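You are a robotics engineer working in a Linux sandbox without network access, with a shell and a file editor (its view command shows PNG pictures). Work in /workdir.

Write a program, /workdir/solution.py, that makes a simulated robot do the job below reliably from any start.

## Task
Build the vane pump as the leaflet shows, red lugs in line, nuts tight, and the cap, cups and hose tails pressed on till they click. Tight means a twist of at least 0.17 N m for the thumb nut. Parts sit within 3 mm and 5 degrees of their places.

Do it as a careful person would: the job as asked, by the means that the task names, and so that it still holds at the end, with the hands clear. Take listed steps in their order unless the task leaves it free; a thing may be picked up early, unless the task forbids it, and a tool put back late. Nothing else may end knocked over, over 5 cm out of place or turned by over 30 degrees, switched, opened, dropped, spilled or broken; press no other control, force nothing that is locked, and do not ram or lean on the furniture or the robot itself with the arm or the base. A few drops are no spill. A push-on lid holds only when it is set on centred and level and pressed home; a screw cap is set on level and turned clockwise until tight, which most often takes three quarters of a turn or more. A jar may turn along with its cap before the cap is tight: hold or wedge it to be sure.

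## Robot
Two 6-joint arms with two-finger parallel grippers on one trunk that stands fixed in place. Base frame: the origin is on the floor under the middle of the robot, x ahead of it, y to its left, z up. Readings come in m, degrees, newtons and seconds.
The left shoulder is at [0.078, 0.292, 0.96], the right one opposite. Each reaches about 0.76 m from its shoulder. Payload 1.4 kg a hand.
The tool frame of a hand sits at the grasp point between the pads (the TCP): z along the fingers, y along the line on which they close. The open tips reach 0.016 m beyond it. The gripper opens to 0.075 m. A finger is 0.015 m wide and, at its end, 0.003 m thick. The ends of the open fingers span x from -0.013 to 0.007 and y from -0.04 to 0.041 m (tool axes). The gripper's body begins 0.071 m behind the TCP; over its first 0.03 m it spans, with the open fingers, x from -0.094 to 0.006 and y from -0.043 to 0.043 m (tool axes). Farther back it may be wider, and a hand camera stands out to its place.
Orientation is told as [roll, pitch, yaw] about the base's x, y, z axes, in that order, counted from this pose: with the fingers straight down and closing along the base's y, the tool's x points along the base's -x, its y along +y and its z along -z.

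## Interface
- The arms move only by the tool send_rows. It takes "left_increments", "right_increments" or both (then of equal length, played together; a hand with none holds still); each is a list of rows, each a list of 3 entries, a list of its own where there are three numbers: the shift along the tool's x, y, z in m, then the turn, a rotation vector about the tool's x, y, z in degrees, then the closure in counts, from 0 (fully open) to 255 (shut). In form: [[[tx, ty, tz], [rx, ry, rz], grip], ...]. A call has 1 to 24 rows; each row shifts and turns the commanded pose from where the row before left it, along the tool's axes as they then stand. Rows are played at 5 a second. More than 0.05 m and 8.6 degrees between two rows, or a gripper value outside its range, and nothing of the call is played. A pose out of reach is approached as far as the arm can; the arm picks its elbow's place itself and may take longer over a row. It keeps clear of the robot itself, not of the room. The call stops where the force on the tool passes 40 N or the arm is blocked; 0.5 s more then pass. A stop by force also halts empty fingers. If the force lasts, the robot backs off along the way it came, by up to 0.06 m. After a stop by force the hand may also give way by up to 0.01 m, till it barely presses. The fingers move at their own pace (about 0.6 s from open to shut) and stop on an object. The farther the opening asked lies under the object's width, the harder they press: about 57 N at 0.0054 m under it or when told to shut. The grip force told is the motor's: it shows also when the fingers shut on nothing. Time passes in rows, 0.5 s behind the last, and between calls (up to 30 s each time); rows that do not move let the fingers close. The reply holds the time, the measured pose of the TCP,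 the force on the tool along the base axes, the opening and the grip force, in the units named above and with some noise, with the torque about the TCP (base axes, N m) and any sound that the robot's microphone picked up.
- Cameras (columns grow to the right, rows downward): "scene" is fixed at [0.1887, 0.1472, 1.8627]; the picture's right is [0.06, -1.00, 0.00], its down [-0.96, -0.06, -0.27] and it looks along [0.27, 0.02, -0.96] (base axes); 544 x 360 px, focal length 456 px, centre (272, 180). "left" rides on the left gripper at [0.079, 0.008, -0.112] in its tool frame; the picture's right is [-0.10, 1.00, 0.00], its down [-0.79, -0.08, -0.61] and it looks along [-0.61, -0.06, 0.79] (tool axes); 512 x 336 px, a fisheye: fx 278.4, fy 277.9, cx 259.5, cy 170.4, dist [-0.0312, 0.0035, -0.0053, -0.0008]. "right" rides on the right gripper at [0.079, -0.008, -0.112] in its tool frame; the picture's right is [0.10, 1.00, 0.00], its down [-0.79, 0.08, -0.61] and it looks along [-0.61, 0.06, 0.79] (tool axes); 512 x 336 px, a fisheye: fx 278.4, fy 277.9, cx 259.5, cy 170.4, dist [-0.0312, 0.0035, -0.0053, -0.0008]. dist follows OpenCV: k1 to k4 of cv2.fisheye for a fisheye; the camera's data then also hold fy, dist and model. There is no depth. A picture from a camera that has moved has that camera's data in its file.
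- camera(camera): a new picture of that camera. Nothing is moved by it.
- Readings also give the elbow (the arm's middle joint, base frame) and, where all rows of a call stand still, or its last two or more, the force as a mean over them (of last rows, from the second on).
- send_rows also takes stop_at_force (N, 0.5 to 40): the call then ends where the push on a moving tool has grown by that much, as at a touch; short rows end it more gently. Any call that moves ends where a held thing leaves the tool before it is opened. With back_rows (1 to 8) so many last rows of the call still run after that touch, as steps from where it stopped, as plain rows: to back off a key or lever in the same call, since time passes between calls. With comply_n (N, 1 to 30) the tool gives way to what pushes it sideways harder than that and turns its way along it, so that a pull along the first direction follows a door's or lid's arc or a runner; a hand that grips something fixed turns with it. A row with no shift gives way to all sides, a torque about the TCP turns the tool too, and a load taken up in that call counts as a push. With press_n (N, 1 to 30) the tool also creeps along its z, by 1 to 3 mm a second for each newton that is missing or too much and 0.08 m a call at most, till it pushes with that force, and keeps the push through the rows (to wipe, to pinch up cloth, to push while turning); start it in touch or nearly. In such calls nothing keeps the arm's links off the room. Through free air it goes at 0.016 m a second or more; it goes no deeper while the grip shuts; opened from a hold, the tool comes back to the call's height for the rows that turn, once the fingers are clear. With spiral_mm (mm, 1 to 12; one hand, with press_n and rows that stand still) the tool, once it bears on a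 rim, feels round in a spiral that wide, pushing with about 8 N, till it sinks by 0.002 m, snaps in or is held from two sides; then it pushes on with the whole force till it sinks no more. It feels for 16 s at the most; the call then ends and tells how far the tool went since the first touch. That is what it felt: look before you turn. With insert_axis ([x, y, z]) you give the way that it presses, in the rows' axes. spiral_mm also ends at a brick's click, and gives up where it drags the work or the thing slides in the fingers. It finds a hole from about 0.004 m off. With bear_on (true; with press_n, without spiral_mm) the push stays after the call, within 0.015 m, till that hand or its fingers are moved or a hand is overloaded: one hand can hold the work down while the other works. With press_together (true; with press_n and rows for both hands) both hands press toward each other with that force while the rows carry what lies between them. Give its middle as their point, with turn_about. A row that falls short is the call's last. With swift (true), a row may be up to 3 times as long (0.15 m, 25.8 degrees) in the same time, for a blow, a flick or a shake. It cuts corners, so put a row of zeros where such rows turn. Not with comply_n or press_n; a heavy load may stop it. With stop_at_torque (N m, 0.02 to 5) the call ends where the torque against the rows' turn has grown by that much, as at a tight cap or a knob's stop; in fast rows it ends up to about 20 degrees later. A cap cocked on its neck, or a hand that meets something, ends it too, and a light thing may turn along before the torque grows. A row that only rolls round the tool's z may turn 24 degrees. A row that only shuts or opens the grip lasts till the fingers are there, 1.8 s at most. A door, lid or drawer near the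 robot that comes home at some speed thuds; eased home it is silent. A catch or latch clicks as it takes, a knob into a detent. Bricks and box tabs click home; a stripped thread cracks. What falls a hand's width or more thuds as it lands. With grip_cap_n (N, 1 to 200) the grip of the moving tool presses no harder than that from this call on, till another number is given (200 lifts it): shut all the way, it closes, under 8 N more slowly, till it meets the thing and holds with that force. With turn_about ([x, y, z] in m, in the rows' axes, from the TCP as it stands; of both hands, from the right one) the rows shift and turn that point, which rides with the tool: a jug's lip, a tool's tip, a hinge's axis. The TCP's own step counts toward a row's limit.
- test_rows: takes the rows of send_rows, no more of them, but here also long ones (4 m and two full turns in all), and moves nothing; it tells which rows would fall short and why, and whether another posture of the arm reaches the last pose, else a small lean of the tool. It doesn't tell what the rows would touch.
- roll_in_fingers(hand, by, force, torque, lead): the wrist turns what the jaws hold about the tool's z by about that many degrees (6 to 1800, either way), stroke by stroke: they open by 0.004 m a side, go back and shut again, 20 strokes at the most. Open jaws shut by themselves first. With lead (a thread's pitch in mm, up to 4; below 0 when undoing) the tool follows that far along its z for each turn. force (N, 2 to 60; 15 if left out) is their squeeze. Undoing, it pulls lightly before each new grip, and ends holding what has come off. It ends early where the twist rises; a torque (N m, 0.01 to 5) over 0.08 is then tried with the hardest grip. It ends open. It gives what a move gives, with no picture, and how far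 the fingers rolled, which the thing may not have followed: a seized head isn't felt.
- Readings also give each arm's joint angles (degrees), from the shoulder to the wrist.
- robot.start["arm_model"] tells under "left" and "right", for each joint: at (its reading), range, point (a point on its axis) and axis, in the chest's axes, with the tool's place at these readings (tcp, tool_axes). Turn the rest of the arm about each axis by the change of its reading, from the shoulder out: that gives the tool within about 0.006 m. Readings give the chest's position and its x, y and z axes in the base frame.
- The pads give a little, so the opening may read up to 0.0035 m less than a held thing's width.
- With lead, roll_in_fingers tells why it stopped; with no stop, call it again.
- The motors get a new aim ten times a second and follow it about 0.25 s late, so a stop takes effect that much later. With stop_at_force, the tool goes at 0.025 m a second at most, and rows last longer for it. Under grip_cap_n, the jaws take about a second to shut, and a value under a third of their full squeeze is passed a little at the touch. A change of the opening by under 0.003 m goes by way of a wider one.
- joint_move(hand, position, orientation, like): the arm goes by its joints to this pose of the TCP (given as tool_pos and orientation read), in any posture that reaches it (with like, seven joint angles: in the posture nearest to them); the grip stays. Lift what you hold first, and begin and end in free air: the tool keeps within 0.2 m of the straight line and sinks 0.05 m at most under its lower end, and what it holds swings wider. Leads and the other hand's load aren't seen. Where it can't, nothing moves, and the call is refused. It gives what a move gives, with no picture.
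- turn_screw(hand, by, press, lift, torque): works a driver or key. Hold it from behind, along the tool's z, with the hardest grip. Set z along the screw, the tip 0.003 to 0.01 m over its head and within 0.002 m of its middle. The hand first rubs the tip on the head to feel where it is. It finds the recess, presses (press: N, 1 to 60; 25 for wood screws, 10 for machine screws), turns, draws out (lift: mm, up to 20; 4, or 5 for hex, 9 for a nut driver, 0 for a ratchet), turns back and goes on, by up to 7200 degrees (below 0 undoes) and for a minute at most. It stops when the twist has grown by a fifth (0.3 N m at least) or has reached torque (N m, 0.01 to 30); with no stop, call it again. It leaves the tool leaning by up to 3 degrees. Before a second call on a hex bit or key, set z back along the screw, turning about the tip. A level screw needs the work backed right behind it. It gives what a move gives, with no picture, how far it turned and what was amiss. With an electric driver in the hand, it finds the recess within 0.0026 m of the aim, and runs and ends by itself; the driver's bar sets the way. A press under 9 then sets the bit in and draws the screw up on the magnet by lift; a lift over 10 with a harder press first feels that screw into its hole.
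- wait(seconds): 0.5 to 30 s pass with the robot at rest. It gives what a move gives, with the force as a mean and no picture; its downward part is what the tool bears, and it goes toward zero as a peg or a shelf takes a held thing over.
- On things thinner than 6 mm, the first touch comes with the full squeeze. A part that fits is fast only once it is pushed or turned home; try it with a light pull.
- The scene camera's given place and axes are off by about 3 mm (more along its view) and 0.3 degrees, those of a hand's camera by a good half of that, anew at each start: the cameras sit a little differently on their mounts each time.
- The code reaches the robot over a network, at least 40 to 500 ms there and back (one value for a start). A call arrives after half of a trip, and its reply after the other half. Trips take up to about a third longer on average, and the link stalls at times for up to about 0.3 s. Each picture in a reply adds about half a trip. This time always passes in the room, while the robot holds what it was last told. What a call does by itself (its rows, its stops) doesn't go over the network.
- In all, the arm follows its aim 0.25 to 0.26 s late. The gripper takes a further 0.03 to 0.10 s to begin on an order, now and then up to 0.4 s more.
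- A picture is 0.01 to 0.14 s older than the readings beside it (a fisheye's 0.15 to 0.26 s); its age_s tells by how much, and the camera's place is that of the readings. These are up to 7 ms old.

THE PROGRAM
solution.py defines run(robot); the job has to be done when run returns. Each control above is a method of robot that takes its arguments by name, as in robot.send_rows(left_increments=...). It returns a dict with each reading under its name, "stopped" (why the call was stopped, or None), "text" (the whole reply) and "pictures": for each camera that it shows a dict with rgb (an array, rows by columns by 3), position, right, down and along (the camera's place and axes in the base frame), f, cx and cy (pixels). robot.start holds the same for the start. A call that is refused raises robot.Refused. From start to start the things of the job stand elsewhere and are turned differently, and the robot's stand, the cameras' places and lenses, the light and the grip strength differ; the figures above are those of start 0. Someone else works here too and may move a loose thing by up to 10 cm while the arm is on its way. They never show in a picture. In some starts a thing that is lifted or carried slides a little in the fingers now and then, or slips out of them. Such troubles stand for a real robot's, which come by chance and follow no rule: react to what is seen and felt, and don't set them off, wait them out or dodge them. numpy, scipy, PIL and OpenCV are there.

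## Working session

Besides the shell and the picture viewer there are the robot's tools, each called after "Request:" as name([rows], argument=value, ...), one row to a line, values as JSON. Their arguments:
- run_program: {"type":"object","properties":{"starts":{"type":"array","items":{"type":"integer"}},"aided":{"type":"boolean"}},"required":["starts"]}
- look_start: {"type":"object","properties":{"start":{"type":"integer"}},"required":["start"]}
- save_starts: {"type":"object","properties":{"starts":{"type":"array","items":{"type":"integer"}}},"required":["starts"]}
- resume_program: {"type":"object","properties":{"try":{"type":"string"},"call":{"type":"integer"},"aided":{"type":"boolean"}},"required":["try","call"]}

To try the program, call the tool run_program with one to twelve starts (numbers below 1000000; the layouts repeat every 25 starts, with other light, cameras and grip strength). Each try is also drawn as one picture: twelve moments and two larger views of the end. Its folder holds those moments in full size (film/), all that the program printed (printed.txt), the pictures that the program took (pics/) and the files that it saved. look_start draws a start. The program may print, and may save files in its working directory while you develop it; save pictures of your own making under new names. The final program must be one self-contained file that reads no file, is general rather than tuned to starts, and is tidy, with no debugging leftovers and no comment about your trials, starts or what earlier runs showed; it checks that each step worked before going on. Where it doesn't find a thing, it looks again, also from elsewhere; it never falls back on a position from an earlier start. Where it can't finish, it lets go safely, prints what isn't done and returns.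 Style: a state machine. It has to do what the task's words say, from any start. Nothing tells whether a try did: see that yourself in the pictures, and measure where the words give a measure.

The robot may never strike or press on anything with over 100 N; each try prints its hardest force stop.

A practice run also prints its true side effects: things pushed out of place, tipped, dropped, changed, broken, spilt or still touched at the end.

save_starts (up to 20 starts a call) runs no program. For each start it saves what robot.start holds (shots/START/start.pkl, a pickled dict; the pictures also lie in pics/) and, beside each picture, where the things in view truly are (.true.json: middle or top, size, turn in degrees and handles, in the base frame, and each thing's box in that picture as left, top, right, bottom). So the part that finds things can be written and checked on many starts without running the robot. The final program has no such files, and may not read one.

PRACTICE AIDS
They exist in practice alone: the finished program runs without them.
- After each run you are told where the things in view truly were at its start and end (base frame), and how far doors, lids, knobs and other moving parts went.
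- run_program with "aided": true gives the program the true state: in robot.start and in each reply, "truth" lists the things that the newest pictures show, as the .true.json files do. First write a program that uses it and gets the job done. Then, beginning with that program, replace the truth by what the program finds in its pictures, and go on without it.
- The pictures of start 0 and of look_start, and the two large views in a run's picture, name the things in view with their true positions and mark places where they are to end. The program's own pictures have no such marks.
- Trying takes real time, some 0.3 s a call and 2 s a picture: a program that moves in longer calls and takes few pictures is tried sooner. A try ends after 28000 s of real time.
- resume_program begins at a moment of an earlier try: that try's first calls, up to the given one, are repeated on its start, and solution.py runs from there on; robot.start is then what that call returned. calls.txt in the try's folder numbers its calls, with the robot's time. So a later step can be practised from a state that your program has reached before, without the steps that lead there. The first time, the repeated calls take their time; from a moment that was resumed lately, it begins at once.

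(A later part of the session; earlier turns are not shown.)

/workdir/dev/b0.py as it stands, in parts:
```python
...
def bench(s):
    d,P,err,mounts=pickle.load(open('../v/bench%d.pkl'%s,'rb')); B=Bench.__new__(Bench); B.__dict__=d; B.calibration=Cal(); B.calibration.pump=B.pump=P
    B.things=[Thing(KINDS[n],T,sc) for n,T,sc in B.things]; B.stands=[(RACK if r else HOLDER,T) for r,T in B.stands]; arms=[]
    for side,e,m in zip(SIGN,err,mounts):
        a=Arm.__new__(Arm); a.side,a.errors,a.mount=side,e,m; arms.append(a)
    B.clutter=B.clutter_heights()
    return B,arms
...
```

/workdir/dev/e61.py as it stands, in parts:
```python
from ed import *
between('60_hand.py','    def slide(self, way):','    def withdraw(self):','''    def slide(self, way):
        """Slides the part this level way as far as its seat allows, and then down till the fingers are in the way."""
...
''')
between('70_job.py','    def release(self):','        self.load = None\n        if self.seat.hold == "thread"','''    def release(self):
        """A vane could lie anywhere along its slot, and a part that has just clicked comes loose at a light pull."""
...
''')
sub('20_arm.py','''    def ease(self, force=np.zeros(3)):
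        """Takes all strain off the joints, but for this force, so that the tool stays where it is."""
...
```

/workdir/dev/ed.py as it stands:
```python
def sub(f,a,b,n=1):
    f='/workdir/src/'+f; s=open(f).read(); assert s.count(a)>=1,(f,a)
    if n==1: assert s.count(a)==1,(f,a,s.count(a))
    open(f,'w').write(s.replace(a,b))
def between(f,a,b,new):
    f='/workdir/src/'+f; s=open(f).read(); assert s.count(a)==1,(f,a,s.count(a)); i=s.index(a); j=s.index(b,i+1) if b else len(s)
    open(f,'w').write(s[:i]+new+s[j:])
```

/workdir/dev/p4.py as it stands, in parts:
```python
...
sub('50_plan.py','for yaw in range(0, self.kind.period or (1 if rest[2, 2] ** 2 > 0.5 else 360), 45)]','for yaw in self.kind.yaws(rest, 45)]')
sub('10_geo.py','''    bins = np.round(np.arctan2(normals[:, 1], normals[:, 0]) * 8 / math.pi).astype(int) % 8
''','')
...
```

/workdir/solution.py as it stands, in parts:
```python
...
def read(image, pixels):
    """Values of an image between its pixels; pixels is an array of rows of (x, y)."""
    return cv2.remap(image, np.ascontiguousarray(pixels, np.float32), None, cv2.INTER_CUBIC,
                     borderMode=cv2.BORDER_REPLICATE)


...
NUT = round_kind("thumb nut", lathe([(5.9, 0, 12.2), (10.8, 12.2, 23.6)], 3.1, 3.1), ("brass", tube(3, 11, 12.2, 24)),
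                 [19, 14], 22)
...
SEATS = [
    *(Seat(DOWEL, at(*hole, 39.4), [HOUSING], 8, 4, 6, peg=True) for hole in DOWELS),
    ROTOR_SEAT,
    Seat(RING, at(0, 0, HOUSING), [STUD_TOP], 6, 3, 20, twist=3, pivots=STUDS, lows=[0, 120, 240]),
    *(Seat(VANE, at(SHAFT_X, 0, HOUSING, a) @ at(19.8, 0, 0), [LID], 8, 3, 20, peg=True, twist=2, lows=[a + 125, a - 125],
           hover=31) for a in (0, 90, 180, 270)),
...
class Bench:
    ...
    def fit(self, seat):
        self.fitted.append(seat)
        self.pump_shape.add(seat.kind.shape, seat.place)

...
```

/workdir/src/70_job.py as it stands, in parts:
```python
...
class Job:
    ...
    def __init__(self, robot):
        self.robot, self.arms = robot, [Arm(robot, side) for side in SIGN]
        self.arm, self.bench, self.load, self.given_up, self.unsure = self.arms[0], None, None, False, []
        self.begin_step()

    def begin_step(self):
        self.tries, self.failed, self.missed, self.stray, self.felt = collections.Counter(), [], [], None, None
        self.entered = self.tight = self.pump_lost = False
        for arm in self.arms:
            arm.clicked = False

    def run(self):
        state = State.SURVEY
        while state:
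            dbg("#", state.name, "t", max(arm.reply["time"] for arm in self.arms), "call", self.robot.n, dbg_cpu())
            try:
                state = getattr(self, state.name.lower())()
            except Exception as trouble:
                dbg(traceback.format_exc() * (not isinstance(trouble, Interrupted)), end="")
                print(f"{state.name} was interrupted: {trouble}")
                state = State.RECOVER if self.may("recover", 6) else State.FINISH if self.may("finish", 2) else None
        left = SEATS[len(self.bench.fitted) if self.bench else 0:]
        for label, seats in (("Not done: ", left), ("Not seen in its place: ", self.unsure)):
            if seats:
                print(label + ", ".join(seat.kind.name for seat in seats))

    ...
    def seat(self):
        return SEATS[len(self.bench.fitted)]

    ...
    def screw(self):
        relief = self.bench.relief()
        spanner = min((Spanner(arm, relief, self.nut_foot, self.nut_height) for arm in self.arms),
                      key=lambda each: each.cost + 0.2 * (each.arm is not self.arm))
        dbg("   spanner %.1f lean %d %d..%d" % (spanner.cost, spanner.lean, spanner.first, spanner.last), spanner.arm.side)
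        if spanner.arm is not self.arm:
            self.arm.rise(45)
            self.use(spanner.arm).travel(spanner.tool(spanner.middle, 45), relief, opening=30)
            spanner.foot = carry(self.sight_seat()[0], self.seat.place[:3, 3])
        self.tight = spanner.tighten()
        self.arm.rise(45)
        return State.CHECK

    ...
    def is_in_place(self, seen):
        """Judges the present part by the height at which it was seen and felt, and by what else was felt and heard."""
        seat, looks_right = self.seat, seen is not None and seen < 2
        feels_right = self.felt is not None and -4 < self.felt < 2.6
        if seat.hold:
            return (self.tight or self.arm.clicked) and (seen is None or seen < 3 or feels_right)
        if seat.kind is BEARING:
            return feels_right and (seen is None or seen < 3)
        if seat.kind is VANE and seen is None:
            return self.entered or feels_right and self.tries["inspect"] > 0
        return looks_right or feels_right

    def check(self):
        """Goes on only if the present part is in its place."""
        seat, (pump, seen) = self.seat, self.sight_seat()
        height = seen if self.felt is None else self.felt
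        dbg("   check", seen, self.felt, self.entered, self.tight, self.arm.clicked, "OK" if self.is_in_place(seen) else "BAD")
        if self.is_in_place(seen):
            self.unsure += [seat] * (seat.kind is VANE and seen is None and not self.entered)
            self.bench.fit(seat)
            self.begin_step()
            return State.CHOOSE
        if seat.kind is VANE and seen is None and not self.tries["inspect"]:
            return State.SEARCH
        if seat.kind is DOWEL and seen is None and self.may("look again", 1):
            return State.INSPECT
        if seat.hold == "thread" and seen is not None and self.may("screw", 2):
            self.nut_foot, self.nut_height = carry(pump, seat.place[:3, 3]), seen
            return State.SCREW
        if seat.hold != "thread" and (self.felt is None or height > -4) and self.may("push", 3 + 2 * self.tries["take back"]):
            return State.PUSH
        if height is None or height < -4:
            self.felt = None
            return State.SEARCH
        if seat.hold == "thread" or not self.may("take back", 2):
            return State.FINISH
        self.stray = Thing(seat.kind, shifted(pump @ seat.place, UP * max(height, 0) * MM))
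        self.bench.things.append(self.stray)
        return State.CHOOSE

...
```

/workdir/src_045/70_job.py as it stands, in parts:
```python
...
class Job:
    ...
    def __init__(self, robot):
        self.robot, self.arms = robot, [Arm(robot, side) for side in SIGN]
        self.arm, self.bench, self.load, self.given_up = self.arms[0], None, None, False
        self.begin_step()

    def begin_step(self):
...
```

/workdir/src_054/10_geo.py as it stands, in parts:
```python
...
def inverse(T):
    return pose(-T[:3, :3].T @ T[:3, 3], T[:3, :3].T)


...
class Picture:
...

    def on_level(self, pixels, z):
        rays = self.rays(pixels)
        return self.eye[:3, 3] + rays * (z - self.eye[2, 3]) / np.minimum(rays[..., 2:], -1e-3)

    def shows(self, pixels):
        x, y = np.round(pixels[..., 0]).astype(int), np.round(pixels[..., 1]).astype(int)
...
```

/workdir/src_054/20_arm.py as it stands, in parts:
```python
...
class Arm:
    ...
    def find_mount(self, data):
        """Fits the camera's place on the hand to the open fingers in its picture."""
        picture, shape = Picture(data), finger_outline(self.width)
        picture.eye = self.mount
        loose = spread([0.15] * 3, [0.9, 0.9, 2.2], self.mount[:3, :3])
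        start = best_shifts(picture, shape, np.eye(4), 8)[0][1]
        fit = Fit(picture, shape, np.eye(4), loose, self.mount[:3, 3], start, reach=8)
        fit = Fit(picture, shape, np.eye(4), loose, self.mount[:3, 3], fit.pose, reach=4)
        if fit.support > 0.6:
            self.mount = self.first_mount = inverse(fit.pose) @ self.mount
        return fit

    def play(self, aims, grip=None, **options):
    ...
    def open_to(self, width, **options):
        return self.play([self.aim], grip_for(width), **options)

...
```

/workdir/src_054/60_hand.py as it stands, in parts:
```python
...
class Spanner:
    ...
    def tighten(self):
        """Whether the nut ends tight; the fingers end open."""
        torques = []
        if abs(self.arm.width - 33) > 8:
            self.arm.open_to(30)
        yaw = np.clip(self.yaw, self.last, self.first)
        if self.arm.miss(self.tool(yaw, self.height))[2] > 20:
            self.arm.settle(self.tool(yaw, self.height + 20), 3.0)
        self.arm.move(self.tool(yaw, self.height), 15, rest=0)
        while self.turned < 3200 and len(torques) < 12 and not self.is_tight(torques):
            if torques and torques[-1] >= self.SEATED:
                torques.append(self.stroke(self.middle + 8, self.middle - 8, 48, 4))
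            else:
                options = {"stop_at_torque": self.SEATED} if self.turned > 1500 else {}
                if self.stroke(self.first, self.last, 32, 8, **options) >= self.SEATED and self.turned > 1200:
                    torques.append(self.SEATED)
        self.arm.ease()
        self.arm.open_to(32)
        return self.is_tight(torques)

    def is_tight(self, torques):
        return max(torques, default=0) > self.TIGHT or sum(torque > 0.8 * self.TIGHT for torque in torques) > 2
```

```bash
cd /workdir/dev; python - <<'E'
from ed import *
sub('10_geo.py','''    def on_level(self, pixels, z):
        rays = self.rays(pixels)
        return self.eye[:3, 3] + rays * (z - self.eye[2, 3]) / np.minimum(rays[..., 2:], -1e-3)

''','')
sub('20_arm.py','''            self.mount = self.first_mount = inverse(fit.pose) @ self.mount
        return fit
''','''            self.mount = self.first_mount = inverse(fit.pose) @ self.mount
''')
sub('60_hand.py','''        """Whether the nut ends tight; the fingers end open."""''','''        """The torque with which the nut ends tight, or zero if it does not; the fingers end open."""''')
sub('60_hand.py','''        self.arm.open_to(32)
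        return self.is_tight(torques)
''','''        self.arm.open_to(32)
        return max(torques) if self.is_tight(torques) else 0.0
''')
sub('70_job.py','''        self.arm, self.bench, self.load, self.given_up, self.unsure = self.arms[0], None, None, False, []
''','''        self.arm, self.bench, self.load, self.given_up = self.arms[0], None, None, False
        self.unsure, self.nut_torques = [], []
''')
sub('70_job.py','''        self.entered = self.tight = self.pump_lost = False
''','''        self.entered, self.pump_lost, self.torque = False, False, 0.0
''')
sub('70_job.py','''        left = SEATS[len(self.bench.fitted) if self.bench else 0:]
        for label, seats in (("Not done: ", left), ("Not seen in its place: ", self.unsure)):
''','''        self.report()

    def report(self):
        count = len(self.bench.fitted) if self.bench else 0
        print(f"Fitted {count} of {len(SEATS)} parts")
        if self.nut_torques:
            print("Nuts tightened with " + ", ".join(f"{torque:.2f}" for torque in self.nut_torques) + " N m")
        for label, seats in (("Not done: ", SEATS[count:]), ("Not seen in its place: ", self.unsure)):
''')
sub('70_job.py','self.tight = spanner.tighten()','self.torque = spanner.tighten()')
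sub('70_job.py','return (self.tight or self.arm.clicked) and','return (self.torque > 0 or self.arm.clicked) and')
sub('70_job.py','self.entered, self.tight, self.arm.clicked','self.entered, self.torque, self.arm.clicked')
sub('70_job.py','''            self.bench.fit(seat)
''','''            self.nut_torques += [self.torque] * (seat.kind is NUT)
            self.bench.fit(seat)
''')
E
cd /workdir; grep -n "\.tight\b" src/*.py; python dev/build.py final; python dev/lint.py; diff -r src_054 src; grep -n "is_in_place" -A12 solution.py | sed -n 1,14p
```

```text
2596 lines
long lines Counter({120: 37, 130: 15, 140: 1})
comment 500 # What makes the tool lie off its reading: the joints' offsets (0-5) and sag (6-8) in degrees, the shift (9-11, mm)
comment 501 # and tilt (12-13) of the arm's foot, and the errors in mm of the hand's length (14) and of the links (15-18).
comment 566 # The finger's corners as the hand camera sees them, in mm: x, distance from the inner face, z.
comment 569 # The pads end square, this many mm beyond the TCP and to either side of it.
comment 911 # Each paint spans two hues (bluer, greener and brighter than the wood), give or take some blueness.
comment 931 # The middle of the pads, where a part is gripped.
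2230 print(f"{state.name} was interrupted: {trouble}")
2236 print(f"Fitted {count} of {len(SEATS)} parts")
2238 print("Nuts tightened with " + ", ".join(f"{torque:.2f}" for torque in self.nut_torques) + " N m")
2241 print(label + ", ".join(seat.kind.name for seat in seats))
diff -r src_054/10_geo.py src/10_geo.py
282,285d281
<     def on_level(self, pixels, z):
<         rays = self.rays(pixels)
<         return self.eye[:3, 3] + rays * (z - self.eye[2, 3]) / np.minimum(rays[..., 2:], -1e-3)
< 
diff -r src_054/20_arm.py src/20_arm.py
241d240
<         return fit
diff -r src_054/60_hand.py src/60_hand.py
371c371
<         """Whether the nut ends tight; the fingers end open."""
---
>         """The torque with which the nut ends tight, or zero if it does not; the fingers end open."""
388c388
<         return self.is_tight(torques)
---
>         return max(torques) if self.is_tight(torques) else 0.0
diff -r src_054/70_job.py src/70_job.py
32c32,33
<         self.arm, self.bench, self.load, self.given_up, self.unsure = self.arms[0], None, None, False, []
---
>         self.arm, self.bench, self.load, self.given_up = self.arms[0], None, None, False
>         self.unsure, self.nut_torques = [], []
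37c38
<         self.entered = self.tight = self.pump_lost = False
---
>         self.entered, self.pump_lost, self.torque = False, False, 0.0
51,52c52,59
<         left = SEATS[len(self.bench.fitted) if self.bench else 0:]
<         for label, seats in (("Not done: ", left), ("Not seen in its place: ", self.unsure)):
---
>         self.report()
> 
>     def report(self):
>         count = len(self.bench.fitted) if self.bench else 0
>         print(f"Fitted {count} of {len(SEATS)} parts")
>         if self.nut_torques:
>             print("Nuts tightened with " + ", ".join(f"{torque:.2f}" for torque in self.nut_torques) + " N m")
>         for label, seats in (("Not done: ", SEATS[count:]), ("Not seen in its place: ", self.unsure)):
341c348
<         self.tight = spanner.tighten()
---
>         self.torque = spanner.tighten()
366c373
<             return (self.tight or self.arm.clicked) and (seen is None or seen < 3 or feels_right)
---
>             return (self.torque > 0 or self.arm.clicked) and (seen is None or seen < 3 or feels_right)
377c384
<         dbg("   check", seen, self.felt, self.entered, self.tight, self.arm.clicked, "OK" if self.is_in_place(seen) else "BAD")
---
>         dbg("   check", seen, self.felt, self.entered, self.torque, self.arm.clicked, "OK" if self.is_in_place(seen) else "BAD")
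379a387
>             self.nut_torques += [self.torque] * (seat.kind is NUT)
384a393,394
>         if seat.kind is DOWEL and seen is None and self.may("look again", 1):
>             return State.INSPECT
2525:    def is_in_place(self, seen):
2526-        """Judges the present part by the height at which it was seen and felt, and by what else was felt and heard."""
2527-        seat, looks_right = self.seat, seen is not None and seen < 2
2528-        feels_right = self.felt is not None and -4 < self.felt < 2.6
2529-        if seat.hold:
2530-            return (self.torque > 0 or self.arm.clicked) and (seen is None or seen < 3 or feels_right)
2531-        if seat.kind is BEARING:
2532-            return feels_right and (seen is None or seen < 3)
2533-        if seat.kind is VANE and seen is None:
2534-            return self.entered or feels_right and self.tries["inspect"] > 0
2535-        return looks_right or feels_right
2536-
2537-    def check(self):
--
```

```bash
cd /workdir/dev; python - <<'E'
from ed import *
sub('70_job.py','''            return (self.torque > 0 or self.arm.clicked) and (seen is None or seen < 3 or feels_right)
''','''            fast = self.torque > 0 if seat.hold == "thread" else self.arm.clicked
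            return fast and (seen is None or seen < 3 or feels_right)
''')
E
cd /workdir; grep -n "# dbg" src/[0-8]*.py | cut -c1-200; python dev/build.py final; python - <<'E'
import ast,builtins,symtable
src=open('/workdir/solution.py').read()
top=symtable.symtable(src,'s','exec'); G={s.get_name() for s in top.get_symbols() if s.is_assigned() or s.is_imported() or s.is_namespace()}|set(dir(builtins))
def walk(t):
    for s in t.get_symbols():
        if s.is_global() and s.is_referenced() and s.get_name() not in G: print('undefined',s.get_name(),'in',t.get_name())
    for c in t.get_children(): walk(c)
walk(top)
import runpy; m=runpy.run_path('/workdir/solution.py'); print('loaded',len(m['SEATS']))
E
rm -rf src_055; cp -r src src_055; cp solution.py final_055.py
```

```text
src/00_head.py:19:def dbg(*words, **options):  # dbg
src/00_head.py:20:    print(*words, **options)  # dbg
src/47_things.py:265:            self.spare = getattr(self, "spare", []) + own[kinds.count(kind):]  # dbg
src/50_plan.py:283:        self.note = (totals.min(), holds.costs[g], self.direct[k][g], holds.lifts[g])  # dbg
src/50_plan.py:298:        self.note = cost, seat.costs[0]  # dbg
src/60_hand.py:347:        opened = arm.miss(tool)  # dbg
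src/70_job.py:139:        before = list(bench.things)  # dbg
2597 lines
loaded 20
```

Request:
run_program(starts=[200,201,202,203,204,205,207,208,216,219,221,223])

```text
start 200: the program ran to its end; ended at 2120 s after 1052 calls; force stops 0; side effects: none; picture: runs/055_start200/film.png
truly, at the start (base frame, m): slotted rotor middle [0.38, 0.406, 0.755], turned 87.0 degrees; cylinder ring middle [0.573, 0.311, 0.755], turned 90.0 degrees; end plate middle [0.614, 0.49, 0.75], turned 84.0 degrees; carbon vane middle [0.509, 0.499, 0.763], turned -24.0 degrees; carbon vane middle [0.496, 0.47, 0.763], turned -24.0 degrees; carbon vane middle [0.483, 0.441, 0.763], turned -24.0 degrees; carbon vane middle [0.47, 0.411, 0.763], turned -24.0 degrees; dowel pin middle [0.328, -0.127, 0.754], turned 2.0 degrees; dowel pin middle [0.619, -0.174, 0.754], turned -110.0 degrees; ball bearing middle [0.696, -0.121, 0.744], turned -163.0 degrees; felt filter middle [0.398, 0.053, 0.753], turned -117.0 degrees; felt filter middle [0.691, -0.173, 0.753], turned -151.0 degrees; thumb nut middle [0.525, -0.23, 0.751], turned -92.0 degrees; thumb nut middle [0.557, -0.158, 0.752], turned -34.0 degrees; thumb nut middle [0.473, -0.068, 0.769], turned 138.0 degrees; blue hose tail middle [0.453, 0.116, 0.761], turned -90.0 degrees
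truly, at the end (base frame, m): cylinder ring middle [0.547, 0.095, 0.807], turned -90.0 degrees; end plate middle [0.547, 0.095, 0.832], turned -90.0 degrees; thumb nut middle [0.53, 0.059, 0.842], turned -61.0 degrees; thumb nut middle [0.53, 0.131, 0.842], turned -15.0 degrees; thumb nut middle [0.592, 0.095, 0.842], turned 132.0 degrees; blue hose tail middle [0.513, 0.183, 0.768], turned -102.0 degrees; red hose tail middle [0.513, 0.007, 0.768], turned 178.0 degrees; bearing cap middle [0.547, 0.095, 0.848], turned 145.0 degrees; filter cup middle [0.565, 0.007, 0.785], turned -168.0 degrees; filter cup middle [0.565, 0.183, 0.785], turned -150.0 degrees; vane rack middle [0.49, 0.455, 0.748], turned -114.0 degrees; parts board middle [0.467, -0.16, 0.753], turned -90.0 degrees; spacer collar middle [0.447, 0.66, 0.747], turned -44.0 degrees
CARRY was interrupted: stopped in row 8 (left hand): the held thing left the tool; the commanded pose is now the measured one
GRASP was interrupted: stopped in row 7 (right hand): the held thing left the tool; the commanded pose is now the measured one
CARRY was interrupted: stopped in row 19 (right hand): the held thing left the tool; the commanded pose is now the measured one
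PRESS was interrupted: stopped in row 6 (right hand): the arm was blocked; the commanded pose is now the measured one
Fitted 20 of 20 parts
Nuts tightened with 0.45, 0.39, 0.32 N m

start 201: the program ran to its end; ended at 1671 s after 822 calls; force stops 0; side effects: none; picture: runs/055_start201/film.png
truly, at the start (base frame, m): slotted rotor middle [0.558, 0.374, 0.755], turned 88.0 degrees; cylinder ring middle [0.593, 0.244, 0.755], turned 16.0 degrees; end plate middle [0.8, 0.329, 0.75], turned 80.0 degrees; carbon vane middle [0.44, 0.425, 0.763], turned -19.0 degrees; carbon vane middle [0.429, 0.394, 0.763], turned -19.0 degrees; carbon vane middle [0.419, 0.364, 0.763], turned -19.0 degrees; carbon vane middle [0.408, 0.334, 0.763], turned -19.0 degrees; ball bearing middle [0.555, -0.12, 0.744], turned -76.0 degrees; felt filter middle [0.391, 0.062, 0.753], turned 162.0 degrees; felt filter middle [0.586, -0.205, 0.753], turned -99.0 degrees; thumb nut middle [0.387, -0.236, 0.752], turned 112.0 degrees; thumb nut middle [0.395, 0.12, 0.752], turned -80.0 degrees; thumb nut middle [0.392, -0.308, 0.752], turned 162.0 degrees; blue hose tail middle [0.559, -0.352, 0.761], turned 70.0 degrees; red hose tail middle [0.447, 0.084, 0.761], turned 15.0 degrees; bearing cap middle [0.363, -0.009, 0.757], turned 7.0 degrees
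truly, at the end (base frame, m): cylinder ring middle [0.547, 0.046, 0.807], turned -90.0 degrees; end plate middle [0.547, 0.046, 0.832], turned -90.0 degrees; thumb nut middle [0.53, 0.081, 0.842], turned 139.0 degrees; thumb nut middle [0.592, 0.045, 0.842], turned -92.0 degrees; thumb nut middle [0.53, 0.009, 0.842], turned -173.0 degrees; blue hose tail middle [0.513, 0.133, 0.768], turned 86.0 degrees; red hose tail middle [0.513, -0.043, 0.768], turned 27.0 degrees; bearing cap middle [0.546, 0.046, 0.848], turned 7.0 degrees; filter cup middle [0.565, 0.133, 0.785], turned -41.0 degrees; filter cup middle [0.565, -0.043, 0.785], turned -85.0 degrees; vane rack middle [0.423, 0.378, 0.748], turned -110.0 degrees; knurled nut middle [0.447, 0.545, 0.75], turned -90.0 degrees; parts board middle [0.467, -0.21, 0.753], turned -90.0 degrees; knurled nut middle [0.512, 0.545, 0.75], turned -90.0 degrees; spacer collar middle [0.512, 0.61, 0.747], turned 25.0 degrees; guide roller middle [0.582, 0.545, 0.76], turned -90.0 degrees
Fitted 20 of 20 parts
Nuts tightened with 0.35, 0.34, 0.33 N m

start 202: the program ran to its end; ended at 1782 s after 809 calls; force stops 0; side effects: none; picture: runs/055_start202/film.png
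truly, at the start (base frame, m): slotted rotor middle [0.634, 0.195, 0.755], turned -83.0 degrees; cylinder ring middle [0.516, 0.326, 0.755], turned -175.0 degrees; end plate middle [0.564, 0.467, 0.75], turned -79.0 degrees; carbon vane middle [0.388, 0.489, 0.763], turned -14.0 degrees; carbon vane middle [0.38, 0.458, 0.763], turned -14.0 degrees; carbon vane middle [0.372, 0.427, 0.763], turned -14.0 degrees; carbon vane middle [0.364, 0.396, 0.763], turned -14.0 degrees; dowel pin middle [0.382, -0.007, 0.754], turned 8.0 degrees; dowel pin middle [0.406, -0.305, 0.754], turned -16.0 degrees; ball bearing middle [0.611, -0.064, 0.744], turned -150.0 degrees; felt filter middle [0.587, -0.18, 0.753], turned 151.0 degrees; felt filter middle [0.732, -0.244, 0.753], turned 49.0 degrees; thumb nut middle [0.357, 0.163, 0.752], turned -148.0 degrees; thumb nut middle [0.48, -0.253, 0.769], turned -61.0 degrees; thumb nut middle [0.314, 0.058, 0.752], turned -17.0 degrees; blue hose tail middle [0.629, 0.002, 0.761], turned -5.0 degrees
truly, at the end (base frame, m): cylinder ring middle [0.497, 0.095, 0.807], turned -90.0 degrees; end plate middle [0.497, 0.095, 0.832], turned -90.0 degrees; thumb nut middle [0.48, 0.131, 0.842], turned -165.0 degrees; thumb nut middle [0.48, 0.059, 0.842], turned -22.0 degrees; thumb nut middle [0.542, 0.095, 0.842], turned 2.0 degrees; blue hose tail middle [0.463, 0.183, 0.768], turned 39.0 degrees; red hose tail middle [0.463, 0.007, 0.768], turned 40.0 degrees; bearing cap middle [0.497, 0.095, 0.848], turned -74.0 degrees; filter cup middle [0.515, 0.007, 0.785], turned 22.0 degrees; filter cup middle [0.515, 0.183, 0.785], turned 88.0 degrees; vane rack middle [0.376, 0.444, 0.748], turned -105.0 degrees; knurled nut middle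 [0.397, 0.595, 0.75], turned -90.0 degrees; parts board middle [0.444, -0.164, 0.753], turned -78.0 degrees; knurled nut middle [0.462, 0.595, 0.75], turned -90.0 degrees; spacer collar middle [0.397, 0.66, 0.747], turned -44.0 degrees; guide roller middle [0.532, 0.595, 0.76], turned -90.0 degrees
Fitted 20 of 20 parts
Nuts tightened with 0.35, 0.30, 0.44 N m

start 203: the program ran to its end; ended at 1719 s after 846 calls; force stops 0; side effects: none; picture: runs/055_start203/film.png
truly, at the start (base frame, m): slotted rotor middle [0.571, -0.071, 0.755], turned -118.0 degrees; cylinder ring middle [0.461, 0.159, 0.755], turned -113.0 degrees; end plate middle [0.485, 0.337, 0.75], turned -75.0 degrees; carbon vane middle [0.319, 0.227, 0.763], turned -18.0 degrees; carbon vane middle [0.309, 0.196, 0.763], turned -18.0 degrees; carbon vane middle [0.299, 0.166, 0.763], turned -18.0 degrees; carbon vane middle [0.289, 0.136, 0.763], turned -18.0 degrees; dowel pin middle [0.431, -0.425, 0.754], turned -153.0 degrees; dowel pin middle [0.362, -0.064, 0.754], turned 48.0 degrees; ball bearing middle [0.292, 0.025, 0.744], turned 28.0 degrees; felt filter middle [0.325, -0.076, 0.753], turned -150.0 degrees; felt filter middle [0.567, -0.254, 0.753], turned 122.0 degrees; thumb nut middle [0.341, -0.156, 0.752], turned 29.0 degrees; thumb nut middle [0.378, -0.393, 0.769], turned 154.0 degrees; thumb nut middle [0.45, -0.216, 0.752], turned -42.0 degrees; blue hose tail middle [0.529, -0.354, 0.761], turned -152.0 degrees
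truly, at the end (base frame, m): cylinder ring middle [0.447, -0.054, 0.807], turned -90.0 degrees; end plate middle [0.447, -0.054, 0.832], turned -90.0 degrees; felt filter middle [0.465, 0.033, 0.785], turned -124.0 degrees; thumb nut middle [0.43, -0.019, 0.842], turned 22.0 degrees; thumb nut middle [0.492, -0.055, 0.842], turned 177.0 degrees; thumb nut middle [0.43, -0.091, 0.842], turned -25.0 degrees; blue hose tail middle [0.413, 0.033, 0.768], turned -61.0 degrees; red hose tail middle [0.413, -0.143, 0.768], turned 32.0 degrees; bearing cap middle [0.447, -0.054, 0.848], turned -12.0 degrees; filter cup middle [0.465, 0.033, 0.785], turned 148.0 degrees; filter cup middle [0.465, -0.143, 0.785], turned -171.0 degrees; knurled nut middle [0.347, 0.445, 0.75], turned -90.0 degrees; parts board middle [0.362, -0.32, 0.753], turned -90.0 degrees; knurled nut middle [0.412, 0.445, 0.75], turned -90.0 degrees; spacer collar middle [0.347, 0.51, 0.747], turned -44.0 degrees; vane rack middle [0.303, 0.182, 0.748], turned -108.0 degrees
Fitted 20 of 20 parts
Nuts tightened with 0.43, 0.42, 0.48 N m

start 204: the program ran to its end; ended at 1841 s after 869 calls; force stops 0; side effects: none; picture: runs/055_start204/film.png
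truly, at the start (base frame, m): slotted rotor middle [0.355, 0.185, 0.755], turned -174.0 degrees; cylinder ring middle [0.639, 0.183, 0.755], turned -111.0 degrees; end plate middle [0.668, 0.337, 0.75], turned 171.0 degrees; carbon vane middle [0.466, 0.271, 0.763], turned 17.0 degrees; carbon vane middle [0.475, 0.241, 0.763], turned 17.0 degrees; carbon vane middle [0.485, 0.21, 0.763], turned 17.0 degrees; carbon vane middle [0.494, 0.18, 0.763], turned 17.0 degrees; dowel pin middle [0.429, -0.139, 0.754], turned 84.0 degrees; ball bearing middle [0.35, -0.341, 0.744], turned 58.0 degrees; felt filter middle [0.62, -0.394, 0.753], turned -137.0 degrees; felt filter middle [0.703, -0.12, 0.753], turned -61.0 degrees; thumb nut middle [0.365, -0.273, 0.752], turned -146.0 degrees; thumb nut middle [0.402, -0.186, 0.752], turned -33.0 degrees; thumb nut middle [0.705, -0.347, 0.752], turned 47.0 degrees; blue hose tail middle [0.498, -0.474, 0.75], turned 5.0 degrees; red hose tail middle [0.455, -0.461, 0.761], turned -93.0 degrees
truly, at the end (base frame, m): cylinder ring middle [0.547, -0.055, 0.807], turned -90.0 degrees; end plate middle [0.548, -0.055, 0.832], turned -90.0 degrees; thumb nut middle [0.53, -0.019, 0.842], turned -114.0 degrees; thumb nut middle [0.592, -0.055, 0.842], turned -42.0 degrees; thumb nut middle [0.53, -0.091, 0.842], turned 72.0 degrees; blue hose tail middle [0.513, 0.033, 0.768], turned 175.0 degrees; red hose tail middle [0.513, -0.143, 0.768], turned -21.0 degrees; bearing cap middle [0.547, -0.055, 0.848], turned -142.0 degrees; filter cup middle [0.565, -0.143, 0.785], turned -3.0 degrees; filter cup middle [0.565, 0.033, 0.785], turned 146.0 degrees; knurled nut middle [0.447, 0.445, 0.75], turned -90.0 degrees; parts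 board middle [0.49, -0.323, 0.753], turned -86.0 degrees; spacer collar middle [0.447, 0.51, 0.747], turned -44.0 degrees; knurled nut middle [0.512, 0.445, 0.75], turned -90.0 degrees; vane rack middle [0.479, 0.226, 0.748], turned -73.0 degrees; spacer collar middle [0.447, 0.57, 0.747], turned -67.0 degrees
GRASP was interrupted: stopped in row 7 (left hand): the held thing left the tool; the commanded pose is now the measured one
PRESS was interrupted: stopped in row 6 (right hand): the arm was blocked (hand on something outside); the commanded pose is now the measured one
Fitted 20 of 20 parts
Nuts tightened with 0.30, 0.36, 0.42 N m

start 205: the program ran to its end; ended at 1536 s after 750 calls; force stops 0; side effects: none; picture: runs/055_start205/film.png
truly, at the start (base frame, m): slotted rotor middle [0.299, 0.064, 0.755], turned -105.0 degrees; cylinder ring middle [0.491, 0.142, 0.755], turned -99.0 degrees; end plate middle [0.595, 0.335, 0.75], turned -143.0 degrees; carbon vane middle [0.343, 0.32, 0.763], turned -22.0 degrees; carbon vane middle [0.331, 0.29, 0.763], turned -22.0 degrees; carbon vane middle [0.319, 0.261, 0.763], turned -22.0 degrees; carbon vane middle [0.307, 0.231, 0.763], turned -22.0 degrees; dowel pin middle [0.538, -0.015, 0.754], turned 62.0 degrees; dowel pin middle [0.567, -0.038, 0.754], turned -122.0 degrees; ball bearing middle [0.271, -0.083, 0.744], turned -142.0 degrees; felt filter middle [0.703, -0.306, 0.753], turned -127.0 degrees; felt filter middle [0.463, -0.256, 0.753], turned 45.0 degrees; thumb nut middle [0.443, -0.453, 0.752], turned -176.0 degrees; thumb nut middle [0.587, -0.166, 0.752], turned 61.0 degrees; thumb nut middle [0.375, -0.379, 0.769], turned 37.0 degrees; blue hose tail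 middle [0.597, -0.25, 0.761], turned 99.0 degrees
truly, at the end (base frame, m): cylinder ring middle [0.447, -0.055, 0.807], turned -90.0 degrees; end plate middle [0.447, -0.055, 0.832], turned -90.0 degrees; ball bearing middle [0.447, -0.055, 0.841], turned -172.0 degrees; thumb nut middle [0.43, -0.019, 0.842], turned -119.0 degrees; thumb nut middle [0.43, -0.091, 0.842], turned 86.0 degrees; thumb nut middle [0.492, -0.055, 0.842], turned 63.0 degrees; blue hose tail middle [0.413, 0.033, 0.768], turned 33.0 degrees; red hose tail middle [0.413, -0.143, 0.768], turned 120.0 degrees; bearing cap middle [0.447, -0.055, 0.848], turned 101.0 degrees; filter cup middle [0.465, 0.033, 0.785], turned 12.0 degrees; filter cup middle [0.465, -0.143, 0.785], turned 112.0 degrees; vane rack middle [0.325, 0.275, 0.748], turned -113.0 degrees; parts board middle [0.366, -0.303, 0.753], turned -78.0 degrees; knurled nut middle [0.412, 0.445, 0.75], turned -90.0 degrees; guide roller middle [0.482, 0.445, 0.76], turned -90.0 degrees; guide roller middle [0.542, 0.445, 0.76], turned -90.0 degrees
Fitted 20 of 20 parts
Nuts tightened with 0.39, 0.28, 0.39 N m

start 207: the program ran to its end; ended at 1846 s after 842 calls; force stops 0; side effects: none; picture: runs/055_start207/film.png
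truly, at the start (base frame, m): slotted rotor middle [0.413, 0.169, 0.755], turned 88.0 degrees; cylinder ring middle [0.573, 0.182, 0.755], turned 89.0 degrees; end plate middle [0.517, 0.352, 0.75], turned 126.0 degrees; carbon vane middle [0.389, 0.35, 0.763], turned -22.0 degrees; carbon vane middle [0.377, 0.32, 0.763], turned -22.0 degrees; carbon vane middle [0.365, 0.291, 0.763], turned -22.0 degrees; carbon vane middle [0.353, 0.261, 0.763], turned -22.0 degrees; dowel pin middle [0.516, -0.278, 0.754], turned 31.0 degrees; ball bearing middle [0.613, -0.144, 0.744], turned 7.0 degrees; felt filter middle [0.355, -0.118, 0.753], turned -31.0 degrees; felt filter middle [0.657, -0.374, 0.753], turned -53.0 degrees; thumb nut middle [0.381, -0.033, 0.752], turned -33.0 degrees; thumb nut middle [0.354, 0.066, 0.752], turned 95.0 degrees; thumb nut middle [0.442, -0.211, 0.769], turned -167.0 degrees; blue hose tail middle [0.706, -0.331, 0.761], turned 69.0 degrees; red hose tail middle [0.401, -0.424, 0.761], turned 0.0 degrees
truly, at the end (base frame, m): cylinder ring middle [0.498, -0.005, 0.807], turned -90.0 degrees; end plate middle [0.497, -0.005, 0.832], turned -90.0 degrees; thumb nut middle [0.48, 0.031, 0.842], turned -40.0 degrees; thumb nut middle [0.48, -0.041, 0.842], turned 70.0 degrees; thumb nut middle [0.542, -0.005, 0.842], turned -179.0 degrees; blue hose tail middle [0.463, 0.083, 0.768], turned 70.0 degrees; red hose tail middle [0.463, -0.093, 0.768], turned 45.0 degrees; bearing cap middle [0.497, -0.005, 0.848], turned -106.0 degrees; filter cup middle [0.515, -0.093, 0.785], turned 82.0 degrees; filter cup middle [0.515, 0.083, 0.785], turned 169.0 degrees; vane rack middle [0.371, 0.305, 0.748], turned -111.0 degrees; knurled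 nut middle [0.397, 0.495, 0.75], turned -90.0 degrees; parts board middle [0.417, -0.26, 0.753], turned -90.0 degrees; knurled nut middle [0.462, 0.495, 0.75], turned -90.0 degrees; spacer collar middle [0.462, 0.56, 0.747], turned 25.0 degrees; guide roller middle [0.532, 0.495, 0.76], turned -90.0 degrees
Fitted 20 of 20 parts
Nuts tightened with 0.28, 0.38, 0.43 N m

start 208: the program ran to its end; ended at 1615 s after 739 calls; force stops 0; side effects: none; picture: runs/055_start208/film.png
truly, at the start (base frame, m): slotted rotor middle [0.29, 0.149, 0.755], turned -122.0 degrees; cylinder ring middle [0.506, 0.204, 0.755], turned 42.0 degrees; end plate middle [0.534, 0.389, 0.75], turned 58.0 degrees; carbon vane middle [0.314, 0.379, 0.763], turned 19.0 degrees; carbon vane middle [0.324, 0.349, 0.763], turned 19.0 degrees; carbon vane middle [0.335, 0.319, 0.763], turned 19.0 degrees; carbon vane middle [0.346, 0.288, 0.763], turned 19.0 degrees; dowel pin middle [0.615, 0.004, 0.754], turned -174.0 degrees; dowel pin middle [0.669, -0.3, 0.754], turned -12.0 degrees; ball bearing middle [0.28, -0.211, 0.744], turned 62.0 degrees; felt filter middle [0.338, 0.023, 0.753], turned 67.0 degrees; felt filter middle [0.595, -0.118, 0.753], turned 32.0 degrees; thumb nut middle [0.545, 0.089, 0.752], turned -124.0 degrees; thumb nut middle [0.429, -0.227, 0.752], turned -114.0 degrees; thumb nut middle [0.548, -0.313, 0.752], turned 117.0 degrees; blue hose tail middle [0.599, -0.253, 0.761], turned 88.0 degrees
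truly, at the end (base frame, m): cylinder ring middle [0.447, -0.005, 0.807], turned -90.0 degrees; end plate middle [0.447, -0.005, 0.832], turned -90.0 degrees; felt filter middle [0.464, 0.083, 0.785], turned 78.0 degrees; thumb nut middle [0.43, -0.041, 0.842], turned -43.0 degrees; thumb nut middle [0.43, 0.031, 0.842], turned -68.0 degrees; thumb nut middle [0.492, -0.005, 0.842], turned 143.0 degrees; blue hose tail middle [0.413, 0.083, 0.768], turned 102.0 degrees; red hose tail middle [0.413, -0.093, 0.768], turned -178.0 degrees; bearing cap middle [0.447, -0.005, 0.848], turned -163.0 degrees; filter cup middle [0.465, -0.093, 0.785], turned 175.0 degrees; filter cup middle [0.465, 0.083, 0.785], turned 19.0 degrees; vane rack middle [0.331, 0.334, 0.748], turned -71.0 degrees; knurled nut middle [0.347, 0.495, 0.75], turned -90.0 degrees; parts board middle [0.367, -0.26, 0.753], turned -90.0 degrees; knurled nut middle [0.412, 0.495, 0.75], turned -90.0 degrees; guide roller middle [0.482, 0.495, 0.76], turned -90.0 degrees
Fitted 20 of 20 parts
Nuts tightened with 0.38, 0.30, 0.38 N m

start 216: the program ran to its end; ended at 1918 s after 863 calls; force stops 0; side effects: none; picture: runs/055_start216/film.png
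truly, at the start (base frame, m): slotted rotor middle [0.418, 0.094, 0.755], turned 154.0 degrees; cylinder ring middle [0.588, 0.167, 0.755], turned -9.0 degrees; end plate middle [0.577, 0.32, 0.75], turned 25.0 degrees; carbon vane middle [0.353, 0.279, 0.763], turned 16.0 degrees; carbon vane middle [0.362, 0.248, 0.763], turned 16.0 degrees; carbon vane middle [0.371, 0.217, 0.763], turned 16.0 degrees; carbon vane middle [0.379, 0.186, 0.763], turned 16.0 degrees; ball bearing middle [0.677, -0.396, 0.744], turned -91.0 degrees; felt filter middle [0.343, -0.374, 0.753], turned 165.0 degrees; felt filter middle [0.778, -0.425, 0.753], turned -128.0 degrees; thumb nut middle [0.387, -0.292, 0.752], turned -78.0 degrees; thumb nut middle [0.401, -0.053, 0.752], turned 120.0 degrees; thumb nut middle [0.425, -0.243, 0.769], turned -112.0 degrees; blue hose tail middle [0.423, -0.131, 0.761], turned -59.0 degrees; red hose tail middle [0.58, -0.26, 0.761], turned -87.0 degrees; bearing cap middle [0.72, -0.244, 0.757], turned -174.0 degrees
truly, at the end (base frame, m): cylinder ring middle [0.547, -0.054, 0.807], turned -90.0 degrees; end plate middle [0.547, -0.054, 0.832], turned -90.0 degrees; thumb nut middle [0.592, -0.055, 0.842], turned -105.0 degrees; thumb nut middle [0.53, -0.019, 0.842], turned 114.0 degrees; thumb nut middle [0.53, -0.091, 0.842], turned -78.0 degrees; blue hose tail middle [0.513, 0.033, 0.768], turned -47.0 degrees; red hose tail middle [0.513, -0.143, 0.768], turned -56.0 degrees; bearing cap middle [0.547, -0.054, 0.848], turned -144.0 degrees; filter cup middle [0.565, -0.143, 0.785], turned 164.0 degrees; filter cup middle [0.565, 0.033, 0.785], turned -102.0 degrees; vane rack middle [0.367, 0.231, 0.748], turned -74.0 degrees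; knurled nut middle [0.447, 0.445, 0.75], turned -90.0 degrees; parts board middle [0.46, -0.326, 0.753], turned -90.0 degrees; spacer collar middle [0.447, 0.51, 0.747], turned -44.0 degrees; knurled nut middle [0.512, 0.445, 0.75], turned -90.0 degrees; spacer collar middle [0.512, 0.51, 0.747], turned 25.0 degrees
Fitted 20 of 20 parts
Nuts tightened with 0.32, 0.31, 0.35 N m

start 219: the program ran to its end; ended at 1735 s after 772 calls; force stops 0; side effects: none; picture: runs/055_start219/film.png
truly, at the start (base frame, m): slotted rotor middle [0.611, 0.123, 0.755], turned -110.0 degrees; cylinder ring middle [0.342, 0.118, 0.755], turned 111.0 degrees; end plate middle [0.568, 0.37, 0.75], turned -62.0 degrees; carbon vane middle [0.442, 0.431, 0.763], turned -19.0 degrees; carbon vane middle [0.431, 0.401, 0.763], turned -19.0 degrees; carbon vane middle [0.42, 0.371, 0.763], turned -19.0 degrees; carbon vane middle [0.41, 0.341, 0.763], turned -19.0 degrees; dowel pin middle [0.611, -0.224, 0.754], turned 103.0 degrees; dowel pin middle [0.501, -0.112, 0.754], turned -88.0 degrees; ball bearing middle [0.514, -0.242, 0.744], turned -112.0 degrees; felt filter middle [0.588, -0.063, 0.753], turned 18.0 degrees; felt filter middle [0.612, -0.181, 0.753], turned -36.0 degrees; thumb nut middle [0.646, -0.274, 0.752], turned -94.0 degrees; thumb nut middle [0.325, -0.061, 0.752], turned 117.0 degrees; thumb nut middle [0.405, -0.244, 0.769], turned 47.0 degrees; blue hose tail middle [0.325, 0.0, 0.761], turned 146.0 degrees
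truly, at the end (base frame, m): cylinder ring middle [0.497, 0.095, 0.807], turned -90.0 degrees; end plate middle [0.497, 0.095, 0.832], turned -90.0 degrees; thumb nut middle [0.48, 0.131, 0.842], turned -50.0 degrees; thumb nut middle [0.542, 0.095, 0.842], turned 154.0 degrees; thumb nut middle [0.48, 0.059, 0.842], turned 66.0 degrees; blue hose tail middle [0.463, 0.183, 0.768], turned 152.0 degrees; red hose tail middle [0.463, 0.007, 0.768], turned 99.0 degrees; bearing cap middle [0.496, 0.095, 0.848], turned -27.0 degrees; filter cup middle [0.515, 0.007, 0.785], turned 95.0 degrees; filter cup middle [0.515, 0.183, 0.785], turned 2.0 degrees; vane rack middle [0.426, 0.386, 0.748], turned -109.0 degrees; parts board middle [0.415, -0.159, 0.753], turned -92.0 degrees; vane pump base middle [0.497, 0.095, 0.794], turned -90.0 degrees
Fitted 20 of 20 parts
Nuts tightened with 0.38, 0.32, 0.35 N m

start 221: the program ran to its end; ended at 1710 s after 754 calls; force stops 0; side effects: none; picture: runs/055_start221/film.png
truly, at the start (base frame, m): slotted rotor middle [0.302, -0.022, 0.755], turned -81.0 degrees; cylinder ring middle [0.504, 0.246, 0.755], turned 70.0 degrees; end plate middle [0.471, 0.421, 0.75], turned 111.0 degrees; carbon vane middle [0.306, 0.421, 0.763], turned -2.0 degrees; carbon vane middle [0.305, 0.389, 0.763], turned -2.0 degrees; carbon vane middle [0.303, 0.357, 0.763], turned -2.0 degrees; carbon vane middle [0.302, 0.325, 0.763], turned -2.0 degrees; ball bearing middle [0.25, -0.294, 0.744], turned 21.0 degrees; felt filter middle [0.251, -0.128, 0.753], turned 59.0 degrees; felt filter middle [0.309, -0.38, 0.753], turned -70.0 degrees; thumb nut middle [0.262, -0.209, 0.752], turned 109.0 degrees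; thumb nut middle [0.596, -0.365, 0.752], turned 136.0 degrees; thumb nut middle [0.611, -0.287, 0.752], turned -83.0 degrees; blue hose tail middle [0.594, 0.037, 0.761], turned 133.0 degrees; red hose tail middle [0.481, -0.206, 0.761], turned 29.0 degrees; bearing cap middle [0.298, 0.094, 0.757], turned -43.0 degrees
truly, at the end (base frame, m): cylinder ring middle [0.447, 0.045, 0.807], turned -89.0 degrees; end plate middle [0.447, 0.045, 0.832], turned -90.0 degrees; thumb nut middle [0.43, 0.009, 0.842], turned 45.0 degrees; thumb nut middle [0.43, 0.081, 0.842], turned -162.0 degrees; thumb nut middle [0.492, 0.045, 0.842], turned -60.0 degrees; blue hose tail middle [0.413, 0.133, 0.768], turned 178.0 degrees; red hose tail middle [0.413, -0.043, 0.768], turned 55.0 degrees; bearing cap middle [0.447, 0.045, 0.848], turned -13.0 degrees; filter cup middle [0.465, 0.133, 0.785], turned 8.0 degrees; filter cup middle [0.465, -0.043, 0.785], turned 59.0 degrees; vane rack middle [0.303, 0.372, 0.748], turned -92.0 degrees; parts board middle [0.367, -0.21, 0.753], turned -90.0 degrees; spacer collar middle [0.347, 0.67, 0.747], turned -67.0 degrees; guide roller middle [0.542, 0.545, 0.76], turned -90.0 degrees; vane pump base middle [0.447, 0.045, 0.794], turned -90.0 degrees; spacer collar middle [0.347, 0.73, 0.747], turned -90.0 degrees
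Fitted 20 of 20 parts
Nuts tightened with 0.41, 0.34, 0.38 N m

start 223: the program ran to its end; ended at 1922 s after 813 calls; force stops 0; side effects: none; picture: runs/055_start223/film.png
truly, at the start (base frame, m): slotted rotor middle [0.319, 0.173, 0.755], turned -5.0 degrees; cylinder ring middle [0.504, 0.204, 0.755], turned 86.0 degrees; end plate middle [0.662, 0.345, 0.75], turned -47.0 degrees; carbon vane middle [0.507, 0.4, 0.763], turned -38.0 degrees; carbon vane middle [0.487, 0.375, 0.763], turned -38.0 degrees; carbon vane middle [0.467, 0.35, 0.763], turned -38.0 degrees; carbon vane middle [0.448, 0.325, 0.763], turned -38.0 degrees; dowel pin middle [0.365, 0.078, 0.754], turned -177.0 degrees; dowel pin middle [0.517, -0.315, 0.754], turned 128.0 degrees; ball bearing middle [0.306, -0.064, 0.744], turned -156.0 degrees; felt filter middle [0.606, -0.452, 0.753], turned 23.0 degrees; felt filter middle [0.302, -0.118, 0.753], turned -171.0 degrees; thumb nut middle [0.475, -0.168, 0.752], turned 172.0 degrees; thumb nut middle [0.393, -0.108, 0.752], turned 0.0 degrees; thumb nut middle [0.437, -0.417, 0.752], turned 80.0 degrees; blue hose tail middle [0.379, -0.028, 0.761], turned -96.0 degrees
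truly, at the end (base frame, m): cylinder ring middle [0.497, -0.005, 0.807], turned -90.0 degrees; end plate middle [0.497, -0.004, 0.832], turned -90.0 degrees; thumb nut middle [0.48, 0.031, 0.842], turned 173.0 degrees; thumb nut middle [0.48, -0.041, 0.842], turned -113.0 degrees; thumb nut middle [0.542, -0.005, 0.842], turned 118.0 degrees; blue hose tail middle [0.463, 0.083, 0.768], turned 24.0 degrees; red hose tail middle [0.463, -0.093, 0.768], turned -130.0 degrees; bearing cap middle [0.497, -0.004, 0.848], turned 15.0 degrees; filter cup middle [0.515, 0.083, 0.785], turned 103.0 degrees; filter cup middle [0.515, -0.093, 0.785], turned -61.0 degrees; parts board middle [0.417, -0.26, 0.753], turned -90.0 degrees; vane rack middle [0.478, 0.364, 0.748], turned -128.0 degrees; spacer collar middle [0.397, 0.56, 0.747], turned -44.0 degrees; spacer collar middle [0.462, 0.56, 0.747], turned 25.0 degrees; spacer collar middle [0.397, 0.62, 0.747], turned -67.0 degrees; guide roller middle [0.532, 0.495, 0.76], turned -90.0 degrees
Fitted 20 of 20 parts
Nuts tightened with 0.34, 0.34, 0.39 N m
```

```bash
cd /workdir; ls runs/055_start200; ls runs/055_start200/pics | head -8; ls runs/055_start200/pics | wc -l; head -12 runs/055_start200/calls.txt | cut -c1-220; grep -c -i "snap" runs/055_start200/calls.txt; cat runs/055_start200/printed.txt | cut -c1-200; f=$(ls runs/055_start200/pics/*.json | sed -n 40p); echo $f; cat $f | tr -d ' \n' | cut -c1-700
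```

```text
calls.txt
film
film.png
pics
printed.txt
solution.py
000_left.json
000_left.png
000_right.json
000_right.png
000_scene.json
000_scene.png
005_left.json
005_left.png
394
1 2.3 s send_rows
2 5.2 s send_rows
3 8.1 s send_rows
4 8.3 s camera
5 10.7 s send_rows
6 10.8 s camera
7 12.8 s send_rows
8 13.0 s camera
9 15.5 s send_rows
10 15.7 s camera
11 17.9 s send_rows
12 18.0 s camera
0
CARRY was interrupted: stopped in row 8 (left hand): the held thing left the tool; the commanded pose is now the measured one
GRASP was interrupted: stopped in row 7 (right hand): the held thing left the tool; the commanded pose is now the measured one
CARRY was interrupted: stopped in row 19 (right hand): the held thing left the tool; the commanded pose is now the measured one
PRESS was interrupted: stopped in row 6 (right hand): the arm was blocked; the commanded pose is now the measured one
Fitted 20 of 20 parts
Nuts tightened with 0.45, 0.39, 0.32 N m
runs/055_start200/pics/1057_left.json
{"position":[0.4102,0.2508,0.8804],"right":[0.5615,0.8272,0.0238],"down":[0.2795,-0.2167,0.9354],"along":[0.7789,-0.5185,-0.3527],"f":278.4,"cx":259.5,"cy":170.4,"fy":277.9,"dist":[-0.0312,0.0035,-0.0053,-0.0008],"model":"fisheye","age_s":0.188}
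```

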